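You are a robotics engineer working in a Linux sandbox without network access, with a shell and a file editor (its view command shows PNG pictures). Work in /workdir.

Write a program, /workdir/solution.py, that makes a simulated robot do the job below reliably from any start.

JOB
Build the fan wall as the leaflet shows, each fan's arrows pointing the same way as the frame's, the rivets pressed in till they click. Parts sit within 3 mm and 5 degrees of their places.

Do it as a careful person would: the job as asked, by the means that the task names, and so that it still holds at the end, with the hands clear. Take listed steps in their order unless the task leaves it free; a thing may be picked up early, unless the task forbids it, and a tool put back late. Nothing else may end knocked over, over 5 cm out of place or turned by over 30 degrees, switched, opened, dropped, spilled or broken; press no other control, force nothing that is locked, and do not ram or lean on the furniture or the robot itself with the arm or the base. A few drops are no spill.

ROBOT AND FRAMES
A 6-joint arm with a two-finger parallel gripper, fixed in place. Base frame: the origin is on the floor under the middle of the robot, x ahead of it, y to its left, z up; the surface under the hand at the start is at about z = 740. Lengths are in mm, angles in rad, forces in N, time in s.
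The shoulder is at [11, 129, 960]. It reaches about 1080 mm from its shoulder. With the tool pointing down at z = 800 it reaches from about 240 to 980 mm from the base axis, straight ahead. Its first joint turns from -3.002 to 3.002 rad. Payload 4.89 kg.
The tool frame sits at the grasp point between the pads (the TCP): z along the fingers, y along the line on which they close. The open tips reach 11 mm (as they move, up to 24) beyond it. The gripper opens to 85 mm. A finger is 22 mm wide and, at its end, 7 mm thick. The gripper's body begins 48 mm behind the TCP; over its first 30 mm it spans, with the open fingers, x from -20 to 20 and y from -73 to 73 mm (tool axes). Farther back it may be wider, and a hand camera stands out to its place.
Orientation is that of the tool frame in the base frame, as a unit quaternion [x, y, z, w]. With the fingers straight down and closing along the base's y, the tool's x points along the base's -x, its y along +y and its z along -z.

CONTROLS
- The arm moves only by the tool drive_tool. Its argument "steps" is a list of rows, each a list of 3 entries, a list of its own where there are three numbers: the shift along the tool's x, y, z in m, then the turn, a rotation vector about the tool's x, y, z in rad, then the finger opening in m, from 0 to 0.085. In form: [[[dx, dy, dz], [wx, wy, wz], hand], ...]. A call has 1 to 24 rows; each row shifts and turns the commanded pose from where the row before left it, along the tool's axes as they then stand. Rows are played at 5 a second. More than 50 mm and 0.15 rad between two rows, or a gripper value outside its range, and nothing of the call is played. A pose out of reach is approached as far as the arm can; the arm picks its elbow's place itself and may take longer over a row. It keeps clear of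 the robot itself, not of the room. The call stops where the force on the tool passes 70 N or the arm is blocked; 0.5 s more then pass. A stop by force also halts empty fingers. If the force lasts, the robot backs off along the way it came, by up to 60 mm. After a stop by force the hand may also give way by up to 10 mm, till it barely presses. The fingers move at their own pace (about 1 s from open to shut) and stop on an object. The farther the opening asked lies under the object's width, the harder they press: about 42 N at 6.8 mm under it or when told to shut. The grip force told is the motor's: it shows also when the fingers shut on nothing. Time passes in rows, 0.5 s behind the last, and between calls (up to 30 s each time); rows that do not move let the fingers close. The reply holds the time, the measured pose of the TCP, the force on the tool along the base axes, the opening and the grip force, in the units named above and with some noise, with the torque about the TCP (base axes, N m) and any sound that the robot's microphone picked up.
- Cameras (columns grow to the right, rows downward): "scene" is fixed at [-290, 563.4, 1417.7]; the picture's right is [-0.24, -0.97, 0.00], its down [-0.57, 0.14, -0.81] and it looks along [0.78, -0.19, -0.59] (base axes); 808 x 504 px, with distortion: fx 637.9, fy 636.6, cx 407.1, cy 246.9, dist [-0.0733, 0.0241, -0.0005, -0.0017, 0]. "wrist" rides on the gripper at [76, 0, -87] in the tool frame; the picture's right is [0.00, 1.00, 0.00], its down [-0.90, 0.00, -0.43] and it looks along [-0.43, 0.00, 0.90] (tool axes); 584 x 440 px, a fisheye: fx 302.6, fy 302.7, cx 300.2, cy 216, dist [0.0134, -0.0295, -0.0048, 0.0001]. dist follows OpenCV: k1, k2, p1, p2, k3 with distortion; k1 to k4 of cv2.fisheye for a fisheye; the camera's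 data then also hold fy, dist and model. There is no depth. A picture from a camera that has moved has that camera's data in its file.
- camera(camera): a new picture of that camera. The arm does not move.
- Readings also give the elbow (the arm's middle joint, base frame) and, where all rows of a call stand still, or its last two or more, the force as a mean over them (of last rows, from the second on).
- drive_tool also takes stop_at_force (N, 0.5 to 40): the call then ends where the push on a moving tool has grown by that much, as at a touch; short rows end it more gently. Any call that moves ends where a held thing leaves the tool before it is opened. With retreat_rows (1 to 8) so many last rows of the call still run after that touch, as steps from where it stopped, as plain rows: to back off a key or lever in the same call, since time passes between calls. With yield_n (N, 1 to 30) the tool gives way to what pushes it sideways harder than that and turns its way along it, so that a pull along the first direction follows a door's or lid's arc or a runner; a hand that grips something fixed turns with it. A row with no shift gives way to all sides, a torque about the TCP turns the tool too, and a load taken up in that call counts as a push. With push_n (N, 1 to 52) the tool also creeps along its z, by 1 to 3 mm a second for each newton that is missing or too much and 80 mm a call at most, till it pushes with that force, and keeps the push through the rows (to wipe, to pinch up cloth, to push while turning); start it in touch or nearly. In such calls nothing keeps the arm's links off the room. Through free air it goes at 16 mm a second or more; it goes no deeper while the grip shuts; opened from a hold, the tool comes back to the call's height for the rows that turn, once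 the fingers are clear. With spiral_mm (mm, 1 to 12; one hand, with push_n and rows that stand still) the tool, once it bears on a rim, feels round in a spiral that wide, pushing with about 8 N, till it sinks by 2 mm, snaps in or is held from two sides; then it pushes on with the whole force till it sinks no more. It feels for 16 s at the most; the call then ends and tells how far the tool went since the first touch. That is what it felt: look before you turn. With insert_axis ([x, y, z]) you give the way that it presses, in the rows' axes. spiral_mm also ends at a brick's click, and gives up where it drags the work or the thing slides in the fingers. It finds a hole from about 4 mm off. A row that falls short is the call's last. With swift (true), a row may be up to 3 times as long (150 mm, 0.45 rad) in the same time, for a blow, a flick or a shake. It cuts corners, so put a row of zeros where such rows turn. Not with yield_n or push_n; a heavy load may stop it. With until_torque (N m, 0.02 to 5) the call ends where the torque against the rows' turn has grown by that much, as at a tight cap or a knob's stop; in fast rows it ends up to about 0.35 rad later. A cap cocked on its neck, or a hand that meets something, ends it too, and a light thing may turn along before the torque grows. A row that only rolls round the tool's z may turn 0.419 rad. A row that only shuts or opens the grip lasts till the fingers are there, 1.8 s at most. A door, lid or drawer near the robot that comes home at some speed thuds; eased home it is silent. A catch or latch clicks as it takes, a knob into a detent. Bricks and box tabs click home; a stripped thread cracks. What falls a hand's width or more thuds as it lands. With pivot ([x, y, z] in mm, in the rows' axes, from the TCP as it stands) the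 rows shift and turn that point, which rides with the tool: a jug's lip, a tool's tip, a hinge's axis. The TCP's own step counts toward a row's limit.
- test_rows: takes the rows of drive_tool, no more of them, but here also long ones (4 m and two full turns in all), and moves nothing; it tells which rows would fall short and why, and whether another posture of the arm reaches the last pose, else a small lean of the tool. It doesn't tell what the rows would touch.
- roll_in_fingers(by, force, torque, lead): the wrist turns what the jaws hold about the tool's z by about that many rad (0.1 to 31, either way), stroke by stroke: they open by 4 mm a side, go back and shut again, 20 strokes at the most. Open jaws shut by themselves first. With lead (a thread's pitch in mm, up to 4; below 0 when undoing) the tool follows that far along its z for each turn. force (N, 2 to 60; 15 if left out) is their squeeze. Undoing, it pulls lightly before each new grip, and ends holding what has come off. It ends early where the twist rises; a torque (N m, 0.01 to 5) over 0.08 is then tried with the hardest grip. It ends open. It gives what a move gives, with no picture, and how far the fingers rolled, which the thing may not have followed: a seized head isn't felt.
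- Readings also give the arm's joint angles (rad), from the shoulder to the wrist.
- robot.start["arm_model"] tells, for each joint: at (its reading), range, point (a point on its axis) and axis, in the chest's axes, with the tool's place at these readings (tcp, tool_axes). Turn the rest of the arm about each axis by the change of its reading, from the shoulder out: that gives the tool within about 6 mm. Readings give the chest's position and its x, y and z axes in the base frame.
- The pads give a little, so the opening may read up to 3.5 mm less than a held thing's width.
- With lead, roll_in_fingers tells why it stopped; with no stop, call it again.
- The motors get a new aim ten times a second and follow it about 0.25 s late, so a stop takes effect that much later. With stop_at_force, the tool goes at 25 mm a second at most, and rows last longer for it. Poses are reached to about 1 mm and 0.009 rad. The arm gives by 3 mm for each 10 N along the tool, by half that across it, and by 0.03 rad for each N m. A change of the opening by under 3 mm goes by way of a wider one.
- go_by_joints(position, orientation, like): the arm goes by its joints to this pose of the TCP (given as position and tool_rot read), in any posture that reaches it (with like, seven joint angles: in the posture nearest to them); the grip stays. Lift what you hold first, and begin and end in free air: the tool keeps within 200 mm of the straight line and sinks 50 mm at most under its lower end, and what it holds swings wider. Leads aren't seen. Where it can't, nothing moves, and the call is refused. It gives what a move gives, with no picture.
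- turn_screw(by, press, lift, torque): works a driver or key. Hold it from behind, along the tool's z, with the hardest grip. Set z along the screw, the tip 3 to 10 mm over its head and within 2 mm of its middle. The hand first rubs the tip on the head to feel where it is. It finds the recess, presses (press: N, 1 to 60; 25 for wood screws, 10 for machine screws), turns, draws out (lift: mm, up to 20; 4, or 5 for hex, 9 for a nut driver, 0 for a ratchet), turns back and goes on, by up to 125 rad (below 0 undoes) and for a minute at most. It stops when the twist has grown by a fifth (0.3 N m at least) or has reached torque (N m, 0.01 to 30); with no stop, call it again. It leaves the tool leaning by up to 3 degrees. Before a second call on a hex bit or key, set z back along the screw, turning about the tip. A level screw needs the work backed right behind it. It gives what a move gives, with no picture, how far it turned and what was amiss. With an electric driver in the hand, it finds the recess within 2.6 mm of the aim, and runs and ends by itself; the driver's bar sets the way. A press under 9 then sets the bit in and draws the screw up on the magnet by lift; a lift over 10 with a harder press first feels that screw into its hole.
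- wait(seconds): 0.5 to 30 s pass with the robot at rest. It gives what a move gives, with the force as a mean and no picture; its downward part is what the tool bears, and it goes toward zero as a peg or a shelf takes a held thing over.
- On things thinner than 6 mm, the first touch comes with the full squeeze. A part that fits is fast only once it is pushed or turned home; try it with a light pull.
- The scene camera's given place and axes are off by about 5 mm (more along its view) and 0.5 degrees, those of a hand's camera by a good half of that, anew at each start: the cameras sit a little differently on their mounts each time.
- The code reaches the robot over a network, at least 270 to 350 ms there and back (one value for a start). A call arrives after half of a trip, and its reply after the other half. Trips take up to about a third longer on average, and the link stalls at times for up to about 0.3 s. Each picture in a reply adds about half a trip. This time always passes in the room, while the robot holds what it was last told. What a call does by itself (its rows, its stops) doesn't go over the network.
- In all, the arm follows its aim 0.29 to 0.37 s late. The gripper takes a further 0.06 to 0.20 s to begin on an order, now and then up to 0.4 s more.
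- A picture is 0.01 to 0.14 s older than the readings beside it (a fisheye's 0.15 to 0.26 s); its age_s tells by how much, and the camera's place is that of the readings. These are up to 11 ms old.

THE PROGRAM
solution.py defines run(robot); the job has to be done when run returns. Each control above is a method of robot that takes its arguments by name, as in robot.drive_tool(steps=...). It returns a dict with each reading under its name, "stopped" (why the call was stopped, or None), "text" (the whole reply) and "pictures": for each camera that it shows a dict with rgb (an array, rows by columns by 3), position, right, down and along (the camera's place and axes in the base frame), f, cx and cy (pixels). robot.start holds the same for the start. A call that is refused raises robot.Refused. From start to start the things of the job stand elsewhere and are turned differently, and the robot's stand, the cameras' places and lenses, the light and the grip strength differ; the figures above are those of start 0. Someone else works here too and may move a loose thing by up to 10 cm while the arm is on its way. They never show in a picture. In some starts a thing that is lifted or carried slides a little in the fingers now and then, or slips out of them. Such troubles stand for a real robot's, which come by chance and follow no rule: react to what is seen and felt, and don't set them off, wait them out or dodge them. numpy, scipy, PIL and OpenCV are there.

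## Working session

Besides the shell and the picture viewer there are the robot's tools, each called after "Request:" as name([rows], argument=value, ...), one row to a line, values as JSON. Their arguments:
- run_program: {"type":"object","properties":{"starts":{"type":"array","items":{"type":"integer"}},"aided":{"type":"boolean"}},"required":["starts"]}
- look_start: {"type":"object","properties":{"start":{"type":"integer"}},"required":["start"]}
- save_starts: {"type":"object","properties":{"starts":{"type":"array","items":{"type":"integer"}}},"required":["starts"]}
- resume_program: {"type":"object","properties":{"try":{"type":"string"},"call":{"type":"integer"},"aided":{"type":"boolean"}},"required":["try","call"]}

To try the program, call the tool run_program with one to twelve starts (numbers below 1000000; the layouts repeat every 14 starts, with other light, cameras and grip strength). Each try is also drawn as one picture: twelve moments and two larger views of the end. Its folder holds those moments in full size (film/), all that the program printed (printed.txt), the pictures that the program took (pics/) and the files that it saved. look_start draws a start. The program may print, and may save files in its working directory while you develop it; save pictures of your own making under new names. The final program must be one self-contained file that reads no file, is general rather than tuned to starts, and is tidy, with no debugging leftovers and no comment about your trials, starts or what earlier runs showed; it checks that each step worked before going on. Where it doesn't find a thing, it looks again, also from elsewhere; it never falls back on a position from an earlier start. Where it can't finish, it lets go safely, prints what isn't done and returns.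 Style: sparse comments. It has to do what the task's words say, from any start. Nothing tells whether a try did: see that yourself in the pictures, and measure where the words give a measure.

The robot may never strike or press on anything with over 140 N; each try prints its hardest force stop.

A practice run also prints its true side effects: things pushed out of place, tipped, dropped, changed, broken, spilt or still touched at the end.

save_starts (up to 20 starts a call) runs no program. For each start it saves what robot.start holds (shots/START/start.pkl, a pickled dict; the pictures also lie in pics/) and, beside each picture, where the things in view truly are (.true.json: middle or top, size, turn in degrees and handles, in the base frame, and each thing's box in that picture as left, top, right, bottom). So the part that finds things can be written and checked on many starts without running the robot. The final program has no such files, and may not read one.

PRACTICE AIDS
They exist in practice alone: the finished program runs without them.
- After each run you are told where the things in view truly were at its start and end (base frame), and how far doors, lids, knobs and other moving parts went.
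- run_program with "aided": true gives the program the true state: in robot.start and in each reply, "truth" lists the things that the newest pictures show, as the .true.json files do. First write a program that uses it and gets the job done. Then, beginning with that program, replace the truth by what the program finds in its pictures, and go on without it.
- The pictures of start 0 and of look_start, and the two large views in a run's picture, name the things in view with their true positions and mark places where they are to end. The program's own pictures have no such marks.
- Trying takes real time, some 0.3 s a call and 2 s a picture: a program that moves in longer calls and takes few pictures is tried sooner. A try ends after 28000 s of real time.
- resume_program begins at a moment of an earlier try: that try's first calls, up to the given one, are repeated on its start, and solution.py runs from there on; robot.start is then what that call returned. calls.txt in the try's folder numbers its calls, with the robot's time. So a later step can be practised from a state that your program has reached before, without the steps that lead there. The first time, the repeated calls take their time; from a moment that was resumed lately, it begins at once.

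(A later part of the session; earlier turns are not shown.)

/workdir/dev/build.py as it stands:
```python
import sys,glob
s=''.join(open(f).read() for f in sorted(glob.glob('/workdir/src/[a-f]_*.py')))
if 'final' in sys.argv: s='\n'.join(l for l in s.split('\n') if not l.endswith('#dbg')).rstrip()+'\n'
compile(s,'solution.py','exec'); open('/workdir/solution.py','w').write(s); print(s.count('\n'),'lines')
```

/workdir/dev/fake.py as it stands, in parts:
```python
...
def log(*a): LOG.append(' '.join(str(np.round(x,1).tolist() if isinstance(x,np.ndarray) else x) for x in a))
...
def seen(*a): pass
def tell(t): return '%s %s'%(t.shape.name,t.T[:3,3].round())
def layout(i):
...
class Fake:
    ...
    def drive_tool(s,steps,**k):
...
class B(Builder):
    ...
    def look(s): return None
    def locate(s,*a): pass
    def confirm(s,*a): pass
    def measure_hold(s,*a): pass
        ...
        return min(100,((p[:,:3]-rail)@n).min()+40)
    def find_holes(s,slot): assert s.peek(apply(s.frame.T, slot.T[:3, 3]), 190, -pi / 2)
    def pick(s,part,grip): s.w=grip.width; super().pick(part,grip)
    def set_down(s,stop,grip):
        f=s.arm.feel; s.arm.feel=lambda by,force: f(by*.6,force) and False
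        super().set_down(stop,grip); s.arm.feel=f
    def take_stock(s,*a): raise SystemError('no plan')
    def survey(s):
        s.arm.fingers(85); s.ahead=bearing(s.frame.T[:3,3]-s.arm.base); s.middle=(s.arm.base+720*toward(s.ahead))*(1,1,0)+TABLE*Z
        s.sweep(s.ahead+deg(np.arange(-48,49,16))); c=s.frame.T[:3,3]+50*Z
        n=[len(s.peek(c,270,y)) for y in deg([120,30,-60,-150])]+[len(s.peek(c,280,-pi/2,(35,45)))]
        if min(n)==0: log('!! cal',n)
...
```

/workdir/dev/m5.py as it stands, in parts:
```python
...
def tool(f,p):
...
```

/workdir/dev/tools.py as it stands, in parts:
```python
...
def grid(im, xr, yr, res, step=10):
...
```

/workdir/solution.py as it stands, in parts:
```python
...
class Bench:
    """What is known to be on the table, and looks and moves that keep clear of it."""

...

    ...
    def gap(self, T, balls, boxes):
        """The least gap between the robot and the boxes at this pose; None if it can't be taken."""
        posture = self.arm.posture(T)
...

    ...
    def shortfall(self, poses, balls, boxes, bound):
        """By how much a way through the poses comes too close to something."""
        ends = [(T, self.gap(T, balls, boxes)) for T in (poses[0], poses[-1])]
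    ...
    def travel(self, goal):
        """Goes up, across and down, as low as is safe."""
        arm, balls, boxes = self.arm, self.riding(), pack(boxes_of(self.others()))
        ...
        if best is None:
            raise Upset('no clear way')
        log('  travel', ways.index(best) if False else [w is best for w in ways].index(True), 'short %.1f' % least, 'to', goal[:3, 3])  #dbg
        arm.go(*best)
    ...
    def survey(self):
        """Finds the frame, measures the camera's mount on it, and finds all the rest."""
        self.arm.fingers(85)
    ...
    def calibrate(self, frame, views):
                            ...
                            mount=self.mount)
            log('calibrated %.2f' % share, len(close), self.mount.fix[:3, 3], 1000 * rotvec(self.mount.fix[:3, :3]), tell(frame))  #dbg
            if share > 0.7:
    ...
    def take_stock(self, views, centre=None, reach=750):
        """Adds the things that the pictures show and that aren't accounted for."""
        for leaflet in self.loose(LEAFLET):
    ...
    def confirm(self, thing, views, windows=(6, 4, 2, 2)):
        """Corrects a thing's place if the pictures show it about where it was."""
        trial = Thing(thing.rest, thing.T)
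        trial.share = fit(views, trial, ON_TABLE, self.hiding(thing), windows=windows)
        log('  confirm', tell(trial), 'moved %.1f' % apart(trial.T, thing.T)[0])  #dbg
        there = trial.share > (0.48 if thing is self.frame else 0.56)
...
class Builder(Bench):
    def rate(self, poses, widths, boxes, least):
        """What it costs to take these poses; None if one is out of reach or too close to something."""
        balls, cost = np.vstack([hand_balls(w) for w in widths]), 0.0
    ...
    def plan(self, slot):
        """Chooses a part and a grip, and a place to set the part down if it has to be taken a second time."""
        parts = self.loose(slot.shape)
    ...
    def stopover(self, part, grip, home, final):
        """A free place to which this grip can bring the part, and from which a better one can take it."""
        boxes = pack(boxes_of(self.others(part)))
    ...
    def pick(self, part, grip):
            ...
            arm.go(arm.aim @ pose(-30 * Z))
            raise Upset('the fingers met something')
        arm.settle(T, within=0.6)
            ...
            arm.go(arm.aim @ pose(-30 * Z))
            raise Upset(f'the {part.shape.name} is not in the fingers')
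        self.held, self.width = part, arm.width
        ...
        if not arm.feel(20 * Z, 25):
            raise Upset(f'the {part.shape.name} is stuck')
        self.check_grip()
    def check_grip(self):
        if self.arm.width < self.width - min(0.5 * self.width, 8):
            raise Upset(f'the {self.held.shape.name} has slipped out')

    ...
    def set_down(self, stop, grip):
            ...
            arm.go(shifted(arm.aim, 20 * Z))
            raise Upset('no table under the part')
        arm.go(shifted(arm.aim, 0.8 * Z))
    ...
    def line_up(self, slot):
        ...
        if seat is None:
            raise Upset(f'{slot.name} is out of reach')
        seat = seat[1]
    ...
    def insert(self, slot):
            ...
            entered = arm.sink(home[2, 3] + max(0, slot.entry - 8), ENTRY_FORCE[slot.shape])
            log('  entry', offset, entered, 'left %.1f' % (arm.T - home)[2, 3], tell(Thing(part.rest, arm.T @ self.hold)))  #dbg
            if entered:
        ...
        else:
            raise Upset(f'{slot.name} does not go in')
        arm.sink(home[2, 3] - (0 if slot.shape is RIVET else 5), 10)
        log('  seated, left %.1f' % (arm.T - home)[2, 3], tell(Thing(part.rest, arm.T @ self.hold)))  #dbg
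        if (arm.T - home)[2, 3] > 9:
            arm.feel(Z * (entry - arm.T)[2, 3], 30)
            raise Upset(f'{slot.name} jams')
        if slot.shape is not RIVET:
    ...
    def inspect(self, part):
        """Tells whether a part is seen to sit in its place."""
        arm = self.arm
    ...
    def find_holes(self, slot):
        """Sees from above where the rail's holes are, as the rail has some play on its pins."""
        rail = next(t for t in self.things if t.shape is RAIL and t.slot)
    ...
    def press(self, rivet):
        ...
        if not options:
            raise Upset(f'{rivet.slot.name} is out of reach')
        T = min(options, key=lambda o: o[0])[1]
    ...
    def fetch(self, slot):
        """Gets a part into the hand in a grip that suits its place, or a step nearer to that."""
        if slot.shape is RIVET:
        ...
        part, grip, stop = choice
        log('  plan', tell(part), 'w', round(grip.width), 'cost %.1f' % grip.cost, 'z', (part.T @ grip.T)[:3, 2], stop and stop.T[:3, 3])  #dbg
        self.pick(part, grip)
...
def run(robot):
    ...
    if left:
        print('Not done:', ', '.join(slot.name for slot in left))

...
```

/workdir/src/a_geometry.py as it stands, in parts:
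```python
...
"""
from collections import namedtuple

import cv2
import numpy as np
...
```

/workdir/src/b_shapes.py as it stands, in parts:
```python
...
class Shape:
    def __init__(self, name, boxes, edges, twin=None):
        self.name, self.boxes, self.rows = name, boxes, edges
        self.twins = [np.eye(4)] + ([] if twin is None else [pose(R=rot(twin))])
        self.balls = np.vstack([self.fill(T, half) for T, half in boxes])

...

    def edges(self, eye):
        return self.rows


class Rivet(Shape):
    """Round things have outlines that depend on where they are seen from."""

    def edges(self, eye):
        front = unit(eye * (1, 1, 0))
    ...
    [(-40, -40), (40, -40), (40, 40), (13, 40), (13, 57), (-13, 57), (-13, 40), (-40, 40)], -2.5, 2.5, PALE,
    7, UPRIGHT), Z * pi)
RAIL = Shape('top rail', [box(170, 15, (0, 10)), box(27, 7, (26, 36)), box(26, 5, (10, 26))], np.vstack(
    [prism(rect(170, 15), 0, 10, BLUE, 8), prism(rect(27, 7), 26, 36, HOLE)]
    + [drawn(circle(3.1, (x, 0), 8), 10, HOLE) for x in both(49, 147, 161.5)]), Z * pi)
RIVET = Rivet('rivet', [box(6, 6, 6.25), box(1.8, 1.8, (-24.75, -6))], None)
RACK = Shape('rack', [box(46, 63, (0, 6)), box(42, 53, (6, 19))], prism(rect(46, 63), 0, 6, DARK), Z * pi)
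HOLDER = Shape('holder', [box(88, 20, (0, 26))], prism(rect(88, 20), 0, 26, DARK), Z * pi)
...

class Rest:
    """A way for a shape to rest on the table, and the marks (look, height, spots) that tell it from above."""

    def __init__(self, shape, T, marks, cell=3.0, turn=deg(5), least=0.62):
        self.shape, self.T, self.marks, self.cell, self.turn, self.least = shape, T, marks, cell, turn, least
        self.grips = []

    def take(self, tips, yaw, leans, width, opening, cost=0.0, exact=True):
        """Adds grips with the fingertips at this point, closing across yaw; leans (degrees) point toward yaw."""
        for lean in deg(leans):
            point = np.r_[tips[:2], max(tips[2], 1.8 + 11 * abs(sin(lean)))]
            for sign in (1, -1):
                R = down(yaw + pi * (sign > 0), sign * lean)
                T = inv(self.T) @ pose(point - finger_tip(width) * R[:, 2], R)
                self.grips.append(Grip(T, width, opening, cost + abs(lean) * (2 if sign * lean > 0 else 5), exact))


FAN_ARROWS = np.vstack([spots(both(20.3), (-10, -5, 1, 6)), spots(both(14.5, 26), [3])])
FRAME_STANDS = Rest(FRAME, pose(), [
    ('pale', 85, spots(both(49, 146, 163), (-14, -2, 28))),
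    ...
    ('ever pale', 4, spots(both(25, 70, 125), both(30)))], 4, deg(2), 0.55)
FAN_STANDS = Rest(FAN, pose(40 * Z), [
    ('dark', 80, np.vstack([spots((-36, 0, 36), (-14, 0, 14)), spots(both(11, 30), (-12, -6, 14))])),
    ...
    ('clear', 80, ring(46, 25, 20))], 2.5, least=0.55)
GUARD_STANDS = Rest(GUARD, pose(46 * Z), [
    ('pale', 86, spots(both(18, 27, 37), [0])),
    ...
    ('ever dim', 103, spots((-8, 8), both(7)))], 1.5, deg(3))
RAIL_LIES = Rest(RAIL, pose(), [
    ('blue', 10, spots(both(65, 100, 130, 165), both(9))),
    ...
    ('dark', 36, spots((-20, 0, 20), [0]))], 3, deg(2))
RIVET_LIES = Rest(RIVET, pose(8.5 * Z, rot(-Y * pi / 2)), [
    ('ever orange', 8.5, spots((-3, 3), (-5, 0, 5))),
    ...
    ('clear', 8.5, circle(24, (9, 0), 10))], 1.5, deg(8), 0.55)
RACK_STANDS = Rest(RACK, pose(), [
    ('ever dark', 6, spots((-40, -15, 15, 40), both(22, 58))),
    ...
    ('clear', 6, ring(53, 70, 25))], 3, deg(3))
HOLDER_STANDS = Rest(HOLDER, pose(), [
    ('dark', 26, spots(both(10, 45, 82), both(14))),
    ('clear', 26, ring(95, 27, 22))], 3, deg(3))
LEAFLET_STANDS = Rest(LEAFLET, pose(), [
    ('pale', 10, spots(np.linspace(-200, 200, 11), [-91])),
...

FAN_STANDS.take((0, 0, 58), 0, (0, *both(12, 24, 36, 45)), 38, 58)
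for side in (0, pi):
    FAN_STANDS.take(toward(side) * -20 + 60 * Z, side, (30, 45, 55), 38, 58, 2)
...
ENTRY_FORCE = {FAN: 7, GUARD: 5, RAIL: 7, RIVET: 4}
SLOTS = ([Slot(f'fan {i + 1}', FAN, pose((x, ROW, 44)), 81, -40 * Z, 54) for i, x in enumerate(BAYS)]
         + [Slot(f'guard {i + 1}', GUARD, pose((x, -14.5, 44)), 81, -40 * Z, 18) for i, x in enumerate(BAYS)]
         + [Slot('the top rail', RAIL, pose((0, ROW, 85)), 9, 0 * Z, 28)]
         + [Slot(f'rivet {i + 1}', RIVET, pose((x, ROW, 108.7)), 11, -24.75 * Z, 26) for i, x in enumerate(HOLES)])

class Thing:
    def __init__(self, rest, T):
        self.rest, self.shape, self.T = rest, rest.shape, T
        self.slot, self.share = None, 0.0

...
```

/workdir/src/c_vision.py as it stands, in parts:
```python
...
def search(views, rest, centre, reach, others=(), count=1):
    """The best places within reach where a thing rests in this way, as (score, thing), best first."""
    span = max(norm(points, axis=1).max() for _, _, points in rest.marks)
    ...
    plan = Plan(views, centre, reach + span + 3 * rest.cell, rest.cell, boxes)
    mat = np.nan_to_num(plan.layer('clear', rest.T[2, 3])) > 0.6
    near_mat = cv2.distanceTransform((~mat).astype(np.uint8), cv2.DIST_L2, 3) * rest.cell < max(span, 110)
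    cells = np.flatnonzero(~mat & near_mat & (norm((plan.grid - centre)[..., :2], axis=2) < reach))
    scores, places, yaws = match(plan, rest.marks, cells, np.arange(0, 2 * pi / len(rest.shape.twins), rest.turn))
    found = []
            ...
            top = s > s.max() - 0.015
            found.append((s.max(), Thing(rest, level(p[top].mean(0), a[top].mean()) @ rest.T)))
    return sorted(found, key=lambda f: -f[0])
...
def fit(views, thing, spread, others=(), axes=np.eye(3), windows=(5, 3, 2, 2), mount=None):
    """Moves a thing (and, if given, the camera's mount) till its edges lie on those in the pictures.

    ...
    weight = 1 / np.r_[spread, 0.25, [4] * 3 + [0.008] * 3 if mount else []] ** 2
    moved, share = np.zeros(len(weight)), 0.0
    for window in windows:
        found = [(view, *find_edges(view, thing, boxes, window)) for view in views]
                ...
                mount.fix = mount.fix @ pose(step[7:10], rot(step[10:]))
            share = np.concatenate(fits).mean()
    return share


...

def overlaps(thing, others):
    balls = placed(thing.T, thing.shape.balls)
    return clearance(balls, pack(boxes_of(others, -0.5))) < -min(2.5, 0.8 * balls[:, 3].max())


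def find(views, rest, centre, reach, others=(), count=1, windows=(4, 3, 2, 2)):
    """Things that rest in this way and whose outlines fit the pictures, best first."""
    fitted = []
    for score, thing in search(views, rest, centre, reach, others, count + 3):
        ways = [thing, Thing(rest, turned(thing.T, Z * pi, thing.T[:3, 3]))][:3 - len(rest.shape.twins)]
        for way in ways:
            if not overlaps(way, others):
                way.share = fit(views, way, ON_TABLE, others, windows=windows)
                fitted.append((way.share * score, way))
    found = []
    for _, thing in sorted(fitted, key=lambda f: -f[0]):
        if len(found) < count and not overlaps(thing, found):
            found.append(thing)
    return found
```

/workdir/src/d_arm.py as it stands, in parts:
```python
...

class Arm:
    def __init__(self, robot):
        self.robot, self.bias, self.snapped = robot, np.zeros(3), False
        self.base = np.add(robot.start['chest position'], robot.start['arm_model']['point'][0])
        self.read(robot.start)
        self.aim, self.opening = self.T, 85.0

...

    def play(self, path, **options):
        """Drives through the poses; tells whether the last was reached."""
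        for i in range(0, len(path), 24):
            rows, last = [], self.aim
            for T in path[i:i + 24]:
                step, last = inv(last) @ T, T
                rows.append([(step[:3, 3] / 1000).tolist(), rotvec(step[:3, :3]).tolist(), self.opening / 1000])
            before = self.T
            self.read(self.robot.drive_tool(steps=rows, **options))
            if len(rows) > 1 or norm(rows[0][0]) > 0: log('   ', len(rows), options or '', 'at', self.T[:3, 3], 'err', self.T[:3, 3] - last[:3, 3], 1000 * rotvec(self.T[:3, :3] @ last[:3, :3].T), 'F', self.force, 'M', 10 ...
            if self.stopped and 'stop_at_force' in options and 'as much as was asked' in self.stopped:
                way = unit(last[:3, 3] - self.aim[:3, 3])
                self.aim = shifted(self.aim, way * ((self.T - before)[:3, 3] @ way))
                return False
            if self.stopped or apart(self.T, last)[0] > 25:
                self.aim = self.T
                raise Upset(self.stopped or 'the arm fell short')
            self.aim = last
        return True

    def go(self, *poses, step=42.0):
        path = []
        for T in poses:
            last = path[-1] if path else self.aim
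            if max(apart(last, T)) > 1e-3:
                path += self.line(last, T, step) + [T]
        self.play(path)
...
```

```bash
cd /workdir; python - <<'E'
s=open('src/b_shapes.py').read()
# rests
a=s.index('class Rest:'); b=s.index('FAN_ARROWS =')
s=s[:a]+'''class Rest:
    """Ways for a shape to rest on the table that look alike from above, by their marks (look, height, spots)."""

    def __init__(self, shape, ways, period, marks, cell=3.0, turn=deg(5), least=0.62):
        self.shape, self.ways, self.period, self.marks = shape, ways, period, marks
        self.T, self.cell, self.turn, self.least = ways[0], cell, turn, least

    def take(self, tips, yaw, leans, width, opening, cost=0.0, exact=True):
        """Adds grips with the fingertips at this point, closing across yaw; leans (degrees) point toward yaw."""
        for lean in deg(leans):
            point = np.r_[tips[:2], max(tips[2], 1.8 + 11 * abs(sin(lean)))]
            self.shape.take(inv(self.T) @ pose(point, down(yaw + pi, lean)), width, opening, cost, exact)


def tumbled(height, *turns, spins=2):
    return [level(height * Z, 2 * pi * i / spins) @ pose(R=rot(turn)) for turn in turns for i in range(spins)]


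'''+s[b:]
s=s.replace("Rest(FRAME, pose(), [","Rest(FRAME, tumbled(0, 0 * Z), 2 * pi, [")
s=s.replace("Rest(FAN, pose(40 * Z), [","Rest(FAN, tumbled(40, 0 * Z), pi, [")
s=s.replace("Rest(GUARD, pose(46 * Z), [","Rest(GUARD, [pose(46 * Z)], pi, [")
s=s.replace("Rest(RAIL, pose(), [","Rest(RAIL, [pose()], pi, [")
s=s.replace("Rest(RIVET, pose(8.5 * Z, rot(-Y * pi / 2)), [","Rest(RIVET, [pose(8.5 * Z, rot(-Y * pi / 2))], 2 * pi, [")
s=s.replace("Rest(RACK, pose(), [","Rest(RACK, [pose()], pi, [").replace("Rest(HOLDER, pose(), [","Rest(HOLDER, [pose()], pi, [")
s=s.replace("Rest(LEAFLET, pose(), [","Rest(LEAFLET, tumbled(0, 0 * Z), 2 * pi, [")
a=s.index('\nFAN_STANDS.take((0'); b=s.index('STOCK =')
s=s[:a]+'''FAN_FLAT = Rest(FAN, tumbled(19, X * pi / 2, -X * pi / 2, spins=4), pi / 2, [
    ('dark', 38, np.vstack([ring(37, 37, 18), circle(26, n=8)])),
    ('clear', 38, ring(47, 47, 20))], 2.5, least=0.55)
FAN_ON_SIDE = Rest(FAN, tumbled(40, Y * pi / 2, -Y * pi / 2, Y * pi), pi, [
    ('dark', 80, spots((-36, -20, 0, 20, 36), (-14, 0, 14))),
    ('clear', 80, ring(46, 25, 20))], 2.5, least=0.55)
GUARD_FLAT = Rest(GUARD, tumbled(2.5, -X * pi / 2, spins=4), pi / 2, [
    ('ever pale', 5, ring(37.5, 37.5, 12)),
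    ('clear', 5, np.vstack([spots(both(46), both(22, 36)), spots(both(22, 36), both(46))]))], 2, deg(4), 0.55)
RAIL_ON_SIDE = Rest(RAIL, [level((0, 0, 15), a) @ pose(5 * Y, rot(X * pi / 2)) for a in (0, pi)], pi, [
    ('blue', 30, spots(both(10, 65, 100, 130, 165), [0])),
    ('clear', 30, np.vstack([spots(both(60, 110, 160), both(12)), spots(both(177), [0])]))], 3, deg(1.5))
RIVET_ON_HEAD = Rest(RIVET, [pose(6.25 * Z, rot(X * pi))], 0.1, [
    ('ever orange', 12.5, circle(6, n=8)),
    ('ever orange', 26, spots([0], [0])),
    ('clear', 6, circle(15, n=10))], 1.5, 0.1)

FAN_STANDS.take((0, 0, 58), 0, (0, *both(12, 24, 36, 45)), 38, 58)
for close, width, opening in ((Y, 38, 58), (X, 80, 85), (Z, 80, 85)):
    for angle in deg(np.arange(0, 360, 15)):
        ahead = rot(close * angle) @ np.roll(close, 1)
        inside = max(-3, ((np.array([40, 19, 40]) - 22) / np.maximum(abs(ahead), 1e-6)).min())
        FAN.take(pose(-inside * ahead, np.c_[np.cross(close, ahead), close, ahead]), width, opening, width / 25, False)
for lean in (0, 10, 20, 30):
    GUARD_STANDS.take((0, 0, 88.5 + 11 * sin(deg(lean))), 0, sorted({lean, -lean}), 5, 24, lean / 10)
for lean in (35, 45, 52):
    GUARD_FLAT.take((0, 49 - 11 * cos(deg(lean)), 0), -pi / 2, [lean], 26, 42, 10)
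RAIL_LIES.take((0, 0, 15), 0, (0, *both(12, 24)), 14, 38)
RAIL_LIES.take((0, 0, 26), pi / 2, both(35, 45, 55), 54, 74, 3, False)
for lean in (30, 35, 40, 45):
    RIVET_LIES.take((12.2 - 11 * cos(deg(lean)), 0, 0), 0, [lean], 17, 32, abs(lean - 35) / 5)
for yaw in deg(np.arange(0, 360, 15)):
    RIVET_LIES.take((9 * sin(yaw) ** 2, 0, 0), yaw, (0, 20, 35, 45, 52), 17 + 14 * sin(yaw) ** 2,
                    32 + 16 * sin(yaw) ** 2, 2 + 3 * abs(sin(2 * yaw)), False)
for yaw in deg(np.arange(0, 360, 30)):
    RIVET_ON_HEAD.take(4 * toward(yaw), yaw, (35, 45), 17, 32, 6, False)

HOME = {FAN: FAN_STANDS, GUARD: GUARD_STANDS, RAIL: RAIL_LIES, RIVET: RIVET_LIES}
RESTS = [FRAME_STANDS, LEAFLET_STANDS, RAIL_LIES, FAN_STANDS, RACK_STANDS, GUARD_STANDS, HOLDER_STANDS, RIVET_LIES,
         FAN_FLAT, FAN_ON_SIDE, GUARD_FLAT, RAIL_ON_SIDE, RIVET_ON_HEAD]
'''+s[b:]
s=s.replace('''    def __init__(self, name, boxes, edges, twin=None):
        self.name, self.boxes, self.rows = name, boxes, edges
        self.twins = [np.eye(4)] + ([] if twin is None else [pose(R=rot(twin))])
''','''    def __init__(self, name, boxes, edges, symmetry=1):
        self.name, self.boxes, self.rows, self.grips = name, boxes, edges, []
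        self.twins = [level((0, 0, 0), 2 * pi * i / symmetry) for i in range(symmetry)]
''')
s=s.replace('''    def edges(self, eye):
        return self.rows
''','''    def edges(self, eye):
        return self.rows

    def take(self, tips, width, opening, cost, exact):
        """Adds a grip, with the hand either way round; only an exact one serves to fit the part."""
        for roll in (0, pi):
            self.grips.append(Grip(tips @ level(-finger_tip(width) * Z, roll), width, opening, cost, exact))
''')
s=s.replace("7, UPRIGHT), Z * pi)","7, UPRIGHT), 2)").replace("161.5)]), Z * pi)","161.5)]), 2)").replace("DARK), Z * pi)","DARK), 2)").replace("(-24.75, -6))], None)","(-24.75, -6))], None, 24)")
s=s.replace("self.slot, self.share = None, 0.0","self.slot, self.share, self.support = None, 0.0, 0")
open('src/b_shapes.py','w').write(s)

s=open('src/c_vision.py').read()
s=s.replace("np.arange(0, 2 * pi / len(rest.shape.twins), rest.turn)","np.arange(0, rest.period, rest.turn)")
s=s.replace("as (score, thing), best first","as (score, pose), best first")
s=s.replace("Thing(rest, level(p[top].mean(0), a[top].mean()) @ rest.T)))","level(p[top].mean(0), a[top].mean())))")
s=s.replace("plan.layer('clear', rest.T[2, 3])","plan.layer('clear', min(rest.T[2, 3], rest.marks[0][1]))")
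s=s.replace("cells = np.flatnonzero(~mat & near_mat &","cells = np.flatnonzero((~mat | (rest is GUARD_FLAT)) & near_mat &")
s=s.replace("    moved, share = np.zeros(len(weight)), 0.0\n","    moved, thing.share, thing.support = np.zeros(len(weight)), 0.0, 0\n")
s=s.replace('''            share = np.concatenate(fits).mean()
    return share
''','''    fits = np.concatenate(fits)
    thing.share, thing.support = fits.mean(), 2 * fits.sum() - len(fits)
    return thing.share
''')
a=s.index('def overlaps')
s=s[:a]+'''def overlaps(thing, others):
    balls = placed(thing.T, thing.shape.balls)
    others = [t for t in others if not (thing.rest is GUARD_STANDS and t.shape is RACK)]
    return clearance(balls, pack(boxes_of(others, -0.5))) < -min(2.5, 0.8 * balls[:, 3].max())


def find(views, rests, centre, reach, others=(), count=1, windows=(4, 3, 2, 2)):
    """Things that rest in one of these ways and whose outlines fit the pictures, best first."""
    fitted = []
    for rest in rests:
        for _, place in search(views, rest, centre, reach, others, count + 3):
            for way in rest.ways:
                thing = Thing(rest, place @ way)
                if not overlaps(thing, others):
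                    fit(views, thing, ON_TABLE, others, windows=windows)
                    fitted.append(thing)
    found = []
    for thing in sorted(fitted, key=lambda t: (t.share < 0.5, -t.support if t.share >= 0.5 else -t.share)):
        if len(found) < count and not overlaps(thing, found):
            found.append(thing)
    return found


'''
open('src/c_vision.py','w').write(s)

s=open('src/d_arm.py').read()
a=s.index('    def play('); b=s.index('    def go(')
s=s[:a]+'''    def play(self, path, **options):
        """Drives through the poses; tells whether the last was reached."""
        for i in range(0, len(path), 24):
            rows, last, before = [], self.aim, self.T
            for T in path[i:i + 24]:
                step = inv(last) @ T
                shift, turn = np.round(step[:3, 3] / 1000, 4), np.round(rotvec(step[:3, :3]), 4)
                rows.append([shift.tolist(), turn.tolist(), self.opening / 1000])
                last = last @ pose(1000 * shift, rot(turn))
            self.read(self.robot.drive_tool(steps=rows, **options))
            if len(rows) > 1 or norm(rows[0][0]) > 0: log('   ', len(rows), options or '', 'at', self.T[:3, 3], 'err', self.T[:3, 3] - last[:3, 3], 1000 * rotvec(self.T[:3, :3] @ last[:3, :3].T), 'F', self.force, 'M', 100 * self.torque, 'w', self.width)  #dbg
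            if self.stopped and 'stop_at_force' in options and 'as much as was asked' in self.stopped:
                way = unit(last[:3, 3] - self.aim[:3, 3])
                self.aim = shifted(self.aim, way * ((self.T - before)[:3, 3] @ way))
                return False
            if self.stopped or apart(self.T, last)[0] > 25:
                self.aim, passed = self.T, np.argmin([sum(apart(T, self.T) * np.array([1, 300])) for T in path])
                self.trouble = path[max(0, passed - 3)][:3, 3]
                raise Upset(self.stopped or 'the arm fell short')
            self.aim = last
            if len(rows) > 8 and not options:
                error = self.T[:3, 3] - last[:3, 3], rotvec(self.T[:3, :3] @ last[:3, :3].T)
                self.aim = shifted(turned(last, 0.2 * error[1], last[:3, 3]), 0.2 * error[0])
        return True

'''+s[b:]
s=s.replace("self.aim, self.opening = self.T, 85.0","self.aim, self.opening, self.trouble = self.T, 85.0, None")
open('src/d_arm.py','w').write(s)
E
cat > src/e_job.py <<'E'
# ---------------------------------------------------------------- the bench

class Bench:
    """What is known to be on the table, and looks and moves that keep clear of it."""

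    def __init__(self, robot):
        self.robot, self.arm, self.mount = robot, Arm(robot), Mount()
        self.things, self.pictures = [], 0
        self.frame = self.mat = self.ahead = self.middle = self.held = self.hold = None

    def others(self, *but):
        return [t for t in self.things if t not in but and t is not self.held]

    def hiding(self, thing):
        return [t for t in self.things if t is not thing]

    def obstacles(self, *but):
        return pack(boxes_of(self.others(*but)))

    def loose(self, shape):
        return [t for t in self.others() if t.shape is shape and not t.slot]

    def look(self):
        arm = self.arm
        arm.play([arm.aim])
        view = View(self.robot.camera(camera='wrist')['pictures']['wrist'], self.mount, arm.width)
        self.pictures += 1
        shift = (view.tool - arm.T)[:3, 3] / min(self.pictures, 12)
        arm.bias, arm.T = arm.bias + shift, shifted(arm.T, shift)
        if self.held:
            self.held.T = view.tool @ self.hold
            view.hand += self.held.boxes(1.5)
        seen(self, view)  #dbg
        return view

    def gap(self, T, balls, boxes):
        """The least gap between the robot and the boxes at this pose; None if it can't be taken."""
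        posture = self.arm.posture(T)
        if posture is None:
            return None
        balls = np.vstack([placed(T, balls), posture[3]])
        return clearance(balls, boxes) if (balls[:, 2] - balls[:, 3]).min() > TABLE + 0.5 else -99.0

    def riding(self):
        carried = [placed(self.hold, self.held.shape.balls)] if self.held else []
        return np.vstack([hand_balls(np.clip(self.arm.width, 0, 85))] + carried)

    def shortfall(self, poses, balls, boxes, bound):
        """By how much a way through the poses comes too close to something."""
        ends = [(T, self.gap(T, balls, boxes) or 0) for T in (poses[0], poses[-1])]
        worst, joint = 0.0, self.arm.posture(poses[0])[1]
        for A, B in zip(poses, poses[1:]):
            for T in self.arm.line(A, B, 24):
                gap = self.gap(T, balls, boxes)
                if gap is None or abs(self.arm.posture(T)[1] - joint) > 1:
                    return np.inf
                joint = self.arm.posture(T)[1]
                need = min([24] + [g - 2 + 0.2 * norm((T - E)[:2, 3]) for E, g in ends])
                worst = max(worst, need - gap + (50 if gap < min(need, 1) else 0))
                if worst >= bound:
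                    return worst
        return worst

    def travel(self, goal):
        """Goes up, across and down, as low as is safe."""
        arm, balls, boxes = self.arm, self.riding(), self.obstacles()
        start = arm.aim if arm.posture(arm.aim) else arm.within_reach(arm.aim)

        def raised(T, height, radius=np.inf):
            low = (placed(T, balls) @ (0, 0, 1, -1)).min()
            return arm.within_reach(shifted(T, Z * max(0, TABLE + height - low)), radius)

        distance, angle = apart(start, goal)
        ways = [[start, goal]] if distance < 70 and angle < 0.3 else []
        ways += [[start, raised(start, h), raised(start, h, r), raised(goal, h, r), raised(goal, h), goal]
                 for r in (np.inf, 720, 560) for h in (130, 170, 220, 300)]
        best, least = None, 50
        for way in ways:
            short = self.shortfall(way, balls, boxes, least)
            if short < least:
                best, least = way, short
            if least == 0:
                break
        if best is None:
            raise Upset('no clear way')
        log('  travel', [w is best for w in ways].index(True), 'short %.1f' % least, 'to', goal[:3, 3])  #dbg
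        arm.go(*best)

    def peek(self, point, distance, yaw, outward=0, sideways=0):
        """A slanting picture of a point (degrees), from nearer to the base where the arm can't get there."""
        out, boxes = bearing(point - self.arm.base), self.obstacles()
        for tilt in deg(np.arange(outward, 55, 12)):
            R = rot(toward(out - pi / 2) * tilt + toward(out) * deg(sideways)) @ down(out + deg(yaw), deg(-14))
            sight = R @ rot(Y * deg(-18))[:, 2]
            T = pose(point - distance * sight - R @ Mount.nominal[:3, 3], R)
            if (self.gap(T, self.riding(), boxes) or 0) > 25 and placed(T, self.riding())[:, 2].min() > TABLE + 60:
                self.travel(T)
                return [self.look()]
        return []

    def sweep(self, bearings=range(-48, 49, 16)):
        views = []
        for out in self.ahead + deg(bearings):
            R = down(out - pi / 2, deg(-14))
            eye = self.arm.base * (1, 1, 0) + 730 * toward(out) + (TABLE + 470) * Z
            self.travel(pose(eye - R @ Mount.nominal[:3, 3], R))
            views.append(self.look())
        return views

    def survey(self):
        """Finds the frame, measures the camera's mount on it, and finds all the rest."""
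        self.arm.fingers(85)
        plan = Plan([View(self.robot.camera(camera='scene')['pictures']['scene'])], self.arm.base, 1050, 10, [])
        spokes = plan.grid - self.arm.base
        mat = (np.nan_to_num(plan.layer('clear', 0)) > 0.6) & (norm(spokes[..., :2], axis=2) < 1050)
        self.ahead = np.median(bearing(spokes[mat].T)) if mat.any() else bearing(self.arm.T[:3, 3])
        self.middle = (self.arm.base + 720 * toward(self.ahead)) * (1, 1, 0) + TABLE * Z
        views = []
        for bearings in (range(-48, 49, 16), range(72, -73, -16)):
            views += self.sweep(bearings)
            self.things = find(views, [LEAFLET_STANDS], self.middle, 700, windows=(6, 4, 3, 2))
            for frame in find(views, [FRAME_STANDS], self.middle, 700, self.things, 2, (6, 4, 3, 2)):
                self.things.append(frame)
                close = self.calibrate(frame, views)
                if close:
                    self.frame = frame
                    for leaflet in self.loose(LEAFLET):
                        fit(views, leaflet, ON_TABLE, [frame])
                    self.take_stock(views, self.middle, 750)
                    self.map_mat(views + close)
                    return True
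                self.things.remove(frame)
        return False

    def calibrate(self, frame, views):
        centre, others = frame.T[:3, 3] + 50 * Z, self.others(frame)
        close = [v for yaw in (120, 30, -60, -150) for v in self.peek(centre, 270, yaw)]
        close += self.peek(centre, 280, -90, 35)
        for found in find(close, [FRAME_STANDS], frame.T[:3, 3], 130, others, 1, (8, 6, 4)):
            frame.T = found.T
            for pictures in (close, close + views):
                fit(pictures, frame, (8, 8, 0.5, 0.001, 0.001, 0.1), others, windows=(8, 6, 4, 3, 2, 2),
                    mount=self.mount)
            log('calibrated', len(close), self.mount.fix[:3, 3], 1000 * rotvec(self.mount.fix[:3, :3]), tell(frame))  #dbg
            if frame.share > 0.7:
                return close
            self.mount.fix = np.eye(4)
        return []

    def take_stock(self, views, centre, reach):
        """Adds the things that the pictures show and that aren't accounted for."""
        for shape, count in STOCK.items():
            missing = count - sum(t.shape is shape for t in self.things)
            if missing > 0:
                rests = [r for r in RESTS if r.shape is shape]
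                found = []
                for rack in self.loose(RACK) if shape is GUARD else []:
                    found = [t for t in find(views, [rests.pop(0)], rack.T[:3, 3], 70, self.things, missing)
                             if t.share > 0.58]
                if len(found) < missing:
                    found += find(views, rests, centre, reach, self.things + found, missing - len(found))
                self.things += [t for t in found if t.share > (0.25 if t.rest is RIVET_LIES else 0.55)]
                for t in found: log('  stock', tell(t))  #dbg

    def recount(self, views, centre, reach):
        """Forgets loose things that the pictures don't show where they were, and takes stock anew."""
        self.confirm(self.frame, views)
        for thing in self.others(self.frame):
            near = norm((thing.T[:3, 3] - centre)[:2]) < reach - 60
            if near and not thing.slot and not self.confirm(thing, views) and thing.shape in HOME:
                self.things.remove(thing)
        self.take_stock(views, centre, reach)

    def look_around(self, point):
        centre = point * (1, 1, 0) + TABLE * Z
        views = [v for slant in ((-90, 0, 30), (-90, 36, 0), (-90, 0, -30), (0, -24, 0))
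                 for v in self.peek(centre, 340, *slant)]
        self.recount(views, centre, 260)

    def map_mat(self, views):
        plan = Plan(views, self.middle, 700, 5, [])
        mat = np.nan_to_num(plan.layer('clear', 0)) > 0.8
        mat[[0, -1]] = mat[:, [0, -1]] = False
        self.mat = plan.grid[0, 0, :2], 5 * cv2.distanceTransform(mat.astype(np.uint8), cv2.DIST_L2, 3)

    def room_on_mat(self, points):
        corner, room = self.mat
        i, j = np.clip(np.rint((points[:, :2] - corner) / 5).astype(int), 0, len(room) - 1).T
        return room[j, i].min()

    def confirm(self, thing, views, windows=(6, 4, 2, 2)):
        """Corrects a thing's place if the pictures show it about where it was."""
        trials = [Thing(thing.rest, thing.T)]
        if thing.rest is FAN_STANDS:
            trials.append(Thing(thing.rest, thing.T @ level((0, 0, 0), pi)))
        trial = max(trials, key=lambda t: fit(views, t, ON_TABLE, self.others(thing), windows=windows))
        log('  confirm', tell(trial), 'moved %.1f' % apart(trial.T, thing.T)[0])  #dbg
        there = trial.share > (0.48 if thing is self.frame else 0.56)
        if there:
            self.move(thing, trial.T)
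        return there

    def move(self, thing, T):
        for part in self.things if thing is self.frame else []:
            if part.slot:
                part.T = T @ inv(thing.T) @ part.T
        thing.T = T

    def track_frame(self, views):
        if self.confirm(self.frame, views):
            return
        centre = self.frame.T[:3, 3]
        views = [v for slant in ((-90, 0, 0), (0, 0, 0), (90, 12, 0)) for v in self.peek(centre, 380, *slant)]
        if not self.confirm(self.frame, views):
            for found in find(views, [FRAME_STANDS], centre, 135, self.loose(LEAFLET), 1, (6, 4, 3, 2)):
                if found.share > 0.5:
                    self.move(self.frame, found.T)
        raise Upset('the frame had to be looked for')


# ---------------------------------------------------------------- the job

class Builder(Bench):
    def __init__(self, robot):
        super().__init__(robot)
        self.misses, self.play = {}, np.eye(4)
        self.grip = self.width = self.source = None

    def rate(self, poses, widths, boxes, least):
        """What it costs to take these poses; None if one is out of reach or too close to something."""
        balls, cost = np.vstack([hand_balls(w) for w in widths]), 0.0
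        for T in poses:
            gap = self.gap(T, balls, boxes)
            if gap is None or gap < least:
                return None
            _, last, stretch, _ = self.arm.posture(T)
            cost = max(cost, 0.35 * max(0, 13 - gap) + 0.07 * max(0, stretch - 785) + 8 * max(0, abs(last) - 2.6))
        return cost

    def rate_pick(self, T, grip, boxes, least):
        T = T @ grip.T
        if T[2, 2] > -0.5:
            return None
        poses = [T, shifted(T, 20 * Z), T @ pose(-18 * Z), T @ pose(-36 * Z)]
        cost = self.rate(poses, (grip.width, grip.opening), boxes, least)
        return cost if cost is None else cost + np.arccos(min(1, -T[2, 2])) * (2 if T[2, 0] > 0 else 5)

    def best_seat(self, slot, G, width, boxes):
        """The cheapest way to bring a part, held like this, into its place: cost, seat in the frame, and how
        far above it the fingers have to let go."""
        options = []
        for short in (0, 6, 12) if slot.entry > 50 else [0]:
            for seat in (slot.T @ twin for twin in slot.shape.twins):
                T = shifted(self.frame.T @ seat @ G, short * Z)
                poses = [shifted(T, Z * (slot.entry + 6 - short)), T, T @ pose(-20 * Z)]
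                cost = self.rate(poses, (width, width + slot.release), boxes, 0.5) if T[2, 2] < -0.45 else None
                if cost is not None:
                    along = abs(T[:3, 2] @ self.frame.T[:3, 0]) if slot.shape is RIVET else 0
                    options.append((cost + 8 * along + short, seat, short))
            if options:
                return min(options, key=lambda o: o[0])
        return None

    def plan(self, slot):
        """Chooses a part and a grip, and a place to set the part down if it has to be taken a second time."""
        parts, options = self.loose(slot.shape), []
        boxes = self.obstacles(*parts)
        seats = [(g, self.best_seat(slot, g.T, g.width, boxes)) for g in slot.shape.grips if g.exact]
        final = {id(grip): (seat[0], grip) for grip, seat in seats if seat}
        for part in parts:
            boxes = self.obstacles(part)
            for grip, twin in ((g, t) for g in slot.shape.grips for t in slot.shape.twins[:1 + (slot.shape is GUARD)]):
                rating = self.rate_pick(part.T @ twin, grip, boxes, 1.0)
                if rating is not None:
                    cost = grip.cost + rating + 1.5 * self.misses.get(part, 0) + 3 * self.misses.get(id(grip), 0)
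                    direct = id(grip) in final and rating < 7
                    options.append((cost + (final[id(grip)][0] if direct else 12), direct, part, twin, grip))
        final = [g for _, g in sorted(final.values(), key=lambda f: f[0] + f[1].cost)[:8]]
        options.sort(key=lambda o: o[0])
        for rest in (HOME[slot.shape], FAN_ON_SIDE)[:1 + (slot.shape is FAN)]:
            for _, direct, part, twin, grip in options[:60]:
                stop = None if direct else self.stopover(part, grip, rest, final)
                if direct or stop or (id(grip) in map(id, final) and part.shape is GUARD):
                    part.T = part.T @ twin
                    return part, grip, stop
        return None

    def stopover(self, part, grip, rest, final):
        """A free place to which this grip can bring the part, and from which a better one can take it."""
        ways = [rest.T @ twin for twin in part.shape.twins] if rest is HOME[part.shape] else rest.ways[:4:2]
        ways = [w for w in ways if (w @ grip.T)[2, 2] < -0.5]
        if not ways or rest is GUARD_STANDS:
            return None
        way = min(ways, key=lambda w: abs((w @ grip.T)[2, 1]))
        way = shifted(way, Z * max(0, 1.5 - (placed(way @ grip.T, hand_balls(grip.width)) @ (0, 0, 1, -1)).min()))
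        boxes = self.obstacles(part)
        places = [self.middle + (x, y, 0) for x in range(-420, 421, 30) for y in range(-420, 421, 30)]
        places = [p for p in places if 480 < norm((p - self.arm.base)[:2]) < 820 and self.room_on_mat(p[None]) > 40]
        places.sort(key=lambda p: norm(p - part.T[:3, 3]) - 4 * min(self.room_on_mat(p[None]), 90))
        yaw = bearing((part.T @ grip.T)[:3, 1]) - bearing((way @ grip.T)[:3, 1])
        for place in places[:60]:
            for turn in deg([0, *both(30, 60, 90, 120, 150), 180]):
                spot = level(place, yaw + turn)
                balls = placed(spot @ way, part.shape.balls)
                if self.room_on_mat(balls) < 20 or clearance(balls, boxes) < 25:
                    continue
                there = spot @ (rest.T if rest is HOME[part.shape] else way)
                if self.rate_pick(spot @ way, grip, boxes, 13.0) is not None and (rest is not HOME[part.shape] or any(
                        (self.rate_pick(there, g, boxes, 13.0) or 9) < 2.5 or self.rate_pick(there, g, boxes, 13.0) == 0
                        for g in final)):
                    return spot @ way, Thing(rest, there)
        return None

    def pick(self, part, grip):
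        arm = self.arm
        planned, views = part.T, []
        if abs(arm.opening - grip.opening) > 1:
            arm.fingers(grip.opening)
        for back in (75, 32):
            T = arm.within_reach(part.T @ grip.T @ pose(-back * Z))
            arm.go(T) if views else self.travel(T)
            views.append(self.look())
            if not self.confirm(part, views[-1:]):
                arm.trouble = part.T[:3, 3]
                raise Upset(f'the {part.shape.name} is not where it was')
            distance, angle = apart(planned, part.T)
            if distance > 8 or angle > 0.15:
                return
        self.confirm(part, views, (2, 2))
        for key in (part, id(grip)):
            self.misses[key] = self.misses.get(key, 0) + 1
        T = part.T @ grip.T
        above = 26 if part.shape is not RIVET else 16
        arm.settle(T @ pose(-above * Z), within=0.6 if grip.opening > 80 else 1.0)
        arm.trouble = part.T[:3, 3]
        if not arm.feel((T - arm.T)[:3, 3] - 2 * T[:3, 2], 7):
            raise Upset('the fingers met something')
        arm.settle(T, within=0.7)
        arm.fingers(0)
        low, high = (grip.width - 3.5, grip.width + 1.5) if grip.exact or part.shape is not RIVET else (10, 34)
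        if not low < arm.width < high:
            arm.fingers(grip.opening)
            raise Upset(f'the {part.shape.name} is not in the fingers')
        self.misses[id(grip)] -= 1
        self.held, self.grip, self.width, self.source = part, grip, arm.width, Thing(part.rest, part.T)
        self.hold = squared(inv(arm.T) @ part.T, inv(grip.T))
        if not arm.feel(20 * Z, 25):
            raise Upset(f'the {part.shape.name} is stuck')
        self.check_grip()

    def holds(self):
        return self.arm.width > self.width - min(0.5 * self.width, 16)

    def check_grip(self):
        self.arm.trouble = self.arm.T[:3, 3]
        if not self.holds():
            raise Upset(f'the {self.held.shape.name} has slipped out')

    def measure_hold(self, view):
        """Sees how the part sits in the fingers."""
        self.check_grip()
        part, axes = self.held, view.tool[:3, :3]
        view = copy(view)
        view.hand = view.hand[:-len(part.boxes())]
        spread = (1.5, 0.3, 0.4, 0.01, 0.06, 0.03) if part.shape is RIVET else (2, 0.3, 2, 0.004, 0.04, 0.004)
        trials = []
        for x, z, turn in [(x, z, a) for x in (0, -5, 5) for z in (0, 5, 10) for a in (0, -0.1, 0.1)]:
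            trial = Thing(part.rest, view.tool @ pose((x, 0, z), rot(Y * turn)) @ self.hold)
            fit([view], trial, spread, self.others(), axes, (7, 5, 3, 2, 2))
            trials.append(trial)
            if trials[0].share > 0.7:
                break
        best = max(trials, key=lambda t: t.share - 0.05 * (t is not trials[0]))
        hold = inv(view.tool) @ best.T
        log('  hold', len(trials), tell(best), 'shift', (hold - self.hold)[:3, 3], 1000 * rotvec(hold[:3, :3] @ self.hold[:3, :3].T))  #dbg
        if best.share > 0.45:
            self.hold, part.T = hold, best.T

    def let_go(self, opening):
        arm = self.arm
        self.held.T = arm.T @ self.hold
        self.held = None
        arm.fingers(min(opening, 85))
        arm.go(arm.aim @ pose(-20 * Z), step=20)

    def set_down(self, T, result):
        arm, part = self.arm, self.held
        self.travel(arm.within_reach(shifted(T, 25 * Z) @ inv(self.hold)))
        if self.grip.exact or part.shape is not RIVET:
            self.measure_hold(self.look())
        arm.settle(shifted(T, 18 * Z) @ inv(self.hold), within=1.0)
        if arm.sink(arm.T[2, 3] - 26, 4):
            arm.go(shifted(arm.aim, 26 * Z))
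            raise Upset('no table under the part')
        arm.go(shifted(arm.aim, 0.8 * Z))
        self.let_go(self.grip.opening)
        part.rest, part.T = result.rest, result.T

    def line_up(self, slot):
        """Brings the held part over its place and measures both."""
        arm = self.arm
        seat = self.best_seat(slot, inv(self.hold), self.width, self.obstacles())
        if seat:
            over = shifted(self.frame.T @ seat[1], Z * (slot.entry + 20)) @ inv(self.hold)
            if slot.shape is GUARD:
                side = self.frame.T[:3, 1] * np.sign(self.frame.T[:3, 1] @ (arm.base - over[:3, 3]))
                over = shifted(over, 85 * side + 12 * Z)
            self.travel(arm.within_reach(over))
            view = self.look()
            self.measure_hold(view)
            if slot.shape is not RIVET:
                self.track_frame([view])
            seat = self.best_seat(slot, inv(self.hold), self.width, self.obstacles())
        if not seat:
            raise Stuck(f'{slot.name} is out of reach')
        return seat[1:]

    def insert(self, slot):
        arm, part = self.arm, self.held
        seat, short = self.line_up(slot)
        tip = apply(self.hold, slot.tip)
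        for offset in OFFSETS[slot.shape]:
            home = self.frame.T @ self.play @ pose((*offset, 0)) @ seat @ inv(self.hold)
            entry = shifted(home, Z * (slot.entry + 4))
            if apart(arm.T, entry)[0] > 12:
                self.travel(arm.within_reach(shifted(entry, 14 * Z)))
            arm.settle(entry, tip)
            self.check_grip()
            entered = arm.sink(home[2, 3] + max(0, slot.entry - 8), ENTRY_FORCE[slot.shape])
            log('  entry', offset, entered, 'left %.1f' % (arm.T - home)[2, 3])  #dbg
            if entered:
                break
            arm.go(shifted(arm.aim, Z * (entry - arm.T)[2, 3]))
        else:
            raise Stuck(f'{slot.name} does not go in')
        touched = not arm.sink(home[2, 3] + (short or (0 if slot.shape is RIVET else -5)), 10)
        log('  seated, left %.1f' % (arm.T - home)[2, 3], short)  #dbg
        if (arm.T - home)[2, 3] > 9 + short:
            arm.feel(Z * (entry - arm.T)[2, 3], 30)
            raise Stuck(f'{slot.name} jams')
        if touched:
            arm.go(shifted(arm.aim, 1.0 * Z))
        self.let_go(self.width + slot.release)
        part.rest, part.slot, part.T = HOME[part.shape], slot, self.frame.T @ self.play @ seat

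    def inspect(self, part):
        """Tells whether a part is seen to sit in its place."""
        arm = self.arm
        arm.go(arm.within_reach(shifted(arm.aim, 45 * Z)))
        trial = Thing(part.rest, part.T)
        fit([self.look()], trial, (1.5, 1.5, 3, 0.01, 0.01, 0.01), self.others(part))
        log('  inspect', tell(trial), 'off', apply(inv(part.T), trial.T[:3, 3]), '%.3f' % apart(trial.T, part.T)[1])  #dbg
        return True

    def find_holes(self, slot):
        """Sees from above where the rail's holes are, as the rail has some play on its pins."""
        rail = next(t for t in self.things if t.shape is RAIL and t.slot)
        views = self.peek(apply(self.frame.T, slot.T[:3, 3]), 190, -90)
        self.track_frame(views)
        trial = Thing(rail.rest, rail.T)
        fit(views, trial, (0.6, 0.6, 0.05, 0.0005, 0.0005, 0.004), self.others(rail), windows=(3, 2, 2))
        log('  holes', tell(trial), 'off', apply(inv(rail.T), trial.T[:3, 3]))  #dbg
        if trial.share > 0.6:
            rail.T = trial.T
        seat = min((rail.slot.T @ twin for twin in RAIL.twins), key=lambda s: apart(self.frame.T @ s, rail.T)[1])
        self.play = inv(self.frame.T) @ rail.T @ inv(seat)

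    def press(self, rivet):
        arm = self.arm
        head = rivet.T[:3, 3] * (1, 1, 0) + (TABLE + 107.5) * Z
        out, along = bearing(head - arm.base), bearing(self.frame.T[:3, 0])
        boxes, options = self.obstacles(rivet), []
        for yaw in along + np.arange(4) * pi / 2:
            for tilt in deg([0, 8, 16]):
                R = rot(toward(out - pi / 2) * tilt) @ down(yaw)
                T = pose(head - finger_tip(0) * R[:, 2], R)
                cost = self.rate([T, shifted(T, 25 * Z)], [0], boxes, 2)
                if cost is not None:
                    options.append((cost + 15 * tilt + 0.3 * apart(T, arm.aim)[1], T))
        if not options:
            raise Upset(f'{rivet.slot.name} is out of reach')
        T = min(options, key=lambda o: o[0])[1]
        self.travel(shifted(T, 25 * Z))
        arm.fingers(0)
        arm.settle(shifted(T, 10 * Z), within=0.8)
        for force in (8, 16, 30):
            arm.feel(Z * ((T - arm.T)[2, 3] - 8), force)
            log('  press', force, 'left %.1f' % (arm.T - T)[2, 3], arm.snapped)  #dbg
            if arm.snapped:
                break
        arm.go(shifted(arm.aim, 25 * Z))
        rivet.T = shifted(rivet.T, Z * (TABLE + 100.5 - rivet.T[2, 3]))
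        return arm.snapped

    def fetch(self, slot):
        """Gets a part into the hand in a grip that suits its place, or a step nearer to that."""
        if slot.shape is RIVET:
            self.find_holes(slot)
        choice = self.plan(slot)
        if choice is None:
            self.recount(self.sweep(), self.middle, 750)
            raise Stuck(f'no {slot.shape.name} can be taken')
        part, grip, stop = choice
        log('  plan', tell(part), 'w', round(grip.width), 'cost %.1f' % grip.cost, 'z', (part.T @ grip.T)[:3, 2], stop and stop[0][:3, 3])  #dbg
        self.pick(part, grip)
        if stop and self.held:
            self.set_down(*stop)

    def recover(self, upset):
        """Gets the hand free and the picture of the table right again."""
        arm = self.arm
        if self.held and not self.holds():
            self.things.remove(self.held)
            self.held = None
        if self.held and isinstance(upset, Stuck):
            self.set_down(self.source.T, self.source)
        elif not self.held and arm.trouble is not None:
            point = arm.trouble
            arm.go(arm.within_reach(arm.aim @ pose(-35 * Z)))
            arm.fingers(60)
            self.look_around(point)

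    def fill(self, slot):
        upset, stuck = None, 0
        for _ in range(14):
            try:
                if upset:
                    self.recover(upset)
                log('==', slot.name)  #dbg
                upset = self.arm.trouble = None
                if not self.held:
                    self.fetch(slot)
                if self.held:
                    part, self.arm.snapped = self.held, False
                    self.insert(slot)
                    return self.press(part) if slot.shape is RIVET else self.inspect(part)
            except Upset as error:
                upset, stuck = error, stuck + isinstance(error, Stuck)
                log('!!', upset)  #dbg
                print(slot.name, str(upset)[:50])  #dbg
                if stuck > 1:
                    break
        return False

    def build(self):
        if not self.survey():
            return SLOTS
        for i, slot in enumerate(SLOTS):
            if not self.fill(slot):
                return SLOTS[i:]
        self.peek(self.frame.T[:3, 3], 330, -90, 25)
        return []


def run(robot):
    left = Builder(robot).build()
    if left:
        print('Not done:', ', '.join(slot.name for slot in left))
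E
python - <<'E'
s=open('/workdir/src/d_arm.py').read()
s=s.replace('''

class Arm:''','''

class Stuck(Upset):
    """A step can't be done the way things lie."""


class Arm:''')
open('/workdir/src/d_arm.py','w').write(s)
s=open('/workdir/src/a_geometry.py').read()
s=s.replace("import namedtuple\n","import namedtuple\nfrom copy import copy\n")
open('/workdir/src/a_geometry.py','w').write(s)
s=open('/workdir/src/b_shapes.py').read()
s=s.replace("-40 * Z, 54)","-40 * Z, 16)").replace("-40 * Z, 18)","-40 * Z, 13)").replace("0 * Z, 28)","0 * Z, 14)").replace("-24.75 * Z, 26)","-24.75 * Z, 9)")
open('/workdir/src/b_shapes.py','w').write(s)
s=open('/workdir/dev/fake.py').read()
s=s.replace("def locate(s,*a): pass","def track_frame(s,*a): pass").replace("def confirm(s,*a): pass","def confirm(s,*a): return True").replace("190, -pi / 2)","190, -90)").replace("def take_stock","def recount")
s=s.replace("""    def set_down(s,stop,grip):
        f=s.arm.feel; s.arm.feel=lambda by,force: f(by*.6,force) and False
        super().set_down(stop,grip); s.arm.feel=f""","""    def set_down(s,*a):
        f=s.arm.sink; s.arm.sink=lambda h,force: f(h+8,force) and False
        super().set_down(*a); s.arm.sink=f""")
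s=s.replace("s.sweep(s.ahead+deg(np.arange(-48,49,16)))","s.sweep()").replace("deg([120,30,-60,-150])","(120,30,-60,-150)").replace("280,-pi/2,(35,45)","280,-90,35")
s=s.replace("        go(i)\n","""        T=layout(i)
        if 'tumble' in sys.argv:
            rng=np.random.default_rng(i); seen_=set()
            for t in T:
                R=[r for r in RESTS[8:] if r.shape is t.shape]
                if R and (t.shape not in seen_):
                    seen_.add(t.shape); r=R[rng.integers(len(R))]; w=rng.integers(len(r.ways))
                    for k in range(300):
                        p=t.T[:3,3]*(1,1,0)+740*Z+np.r_[rng.normal(0,k/2+1,2),0]*(t.shape is not RAIL)
                        u=Thing(r,level(p,rng.uniform(0,7) if t.shape is not RAIL else bearing(t.T[:3,0]))@r.ways[w])
                        if clearance(placed(u.T,u.shape.balls),pack(boxes_of([o for o in T if o is not t])))>8 and 500<norm(p[:2])<880: t.T,t.rest=u.T,r; print('  ',t.shape.name,RESTS.index(r),w,end=''); break
        go(i,T)
""")
open('/workdir/dev/fake.py','w').write(s)
E
(python dev/fake.py 0,1,2,3,4,5,6 > /tmp/o1 2>&1 & python dev/fake.py 7,8,9,10,11,12,13 > /tmp/o2 2>&1; wait); cat /tmp/o1 /tmp/o2 | cut -c1-330 | uniq; python dev/build.py
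```

```text
0 14 left [] rows 1442 8s stops 1 short [] []
1 15 left [] rows 1673 8s stops 3 short [] []
2 15 left [] rows 1346 10s stops 0 short [] []
3 15 left [] rows 1448 6s stops 2 short [] []
4 15 left [] rows 1416 8s stops 1 short [] []
5 14 left [] rows 1286 8s stops 0 short [] []
6 15 left [] rows 1420 7s stops 0 short [] []
7 15 left [] rows 1582 12s stops 3 short [] []
8 15 left [] rows 1398 9s stops 1 short [] []
9 14 left [] rows 1443 8s stops 2 short [] []
10 15 left [] rows 1524 10s stops 3 short [] []
11 12 left [] rows 1642 7s stops 3 short [] []
12 15 left [] rows 1444 7s stops 1 short [] []
13 15 left [] rows 1426 7s stops 0 short [] []
1356 lines
```

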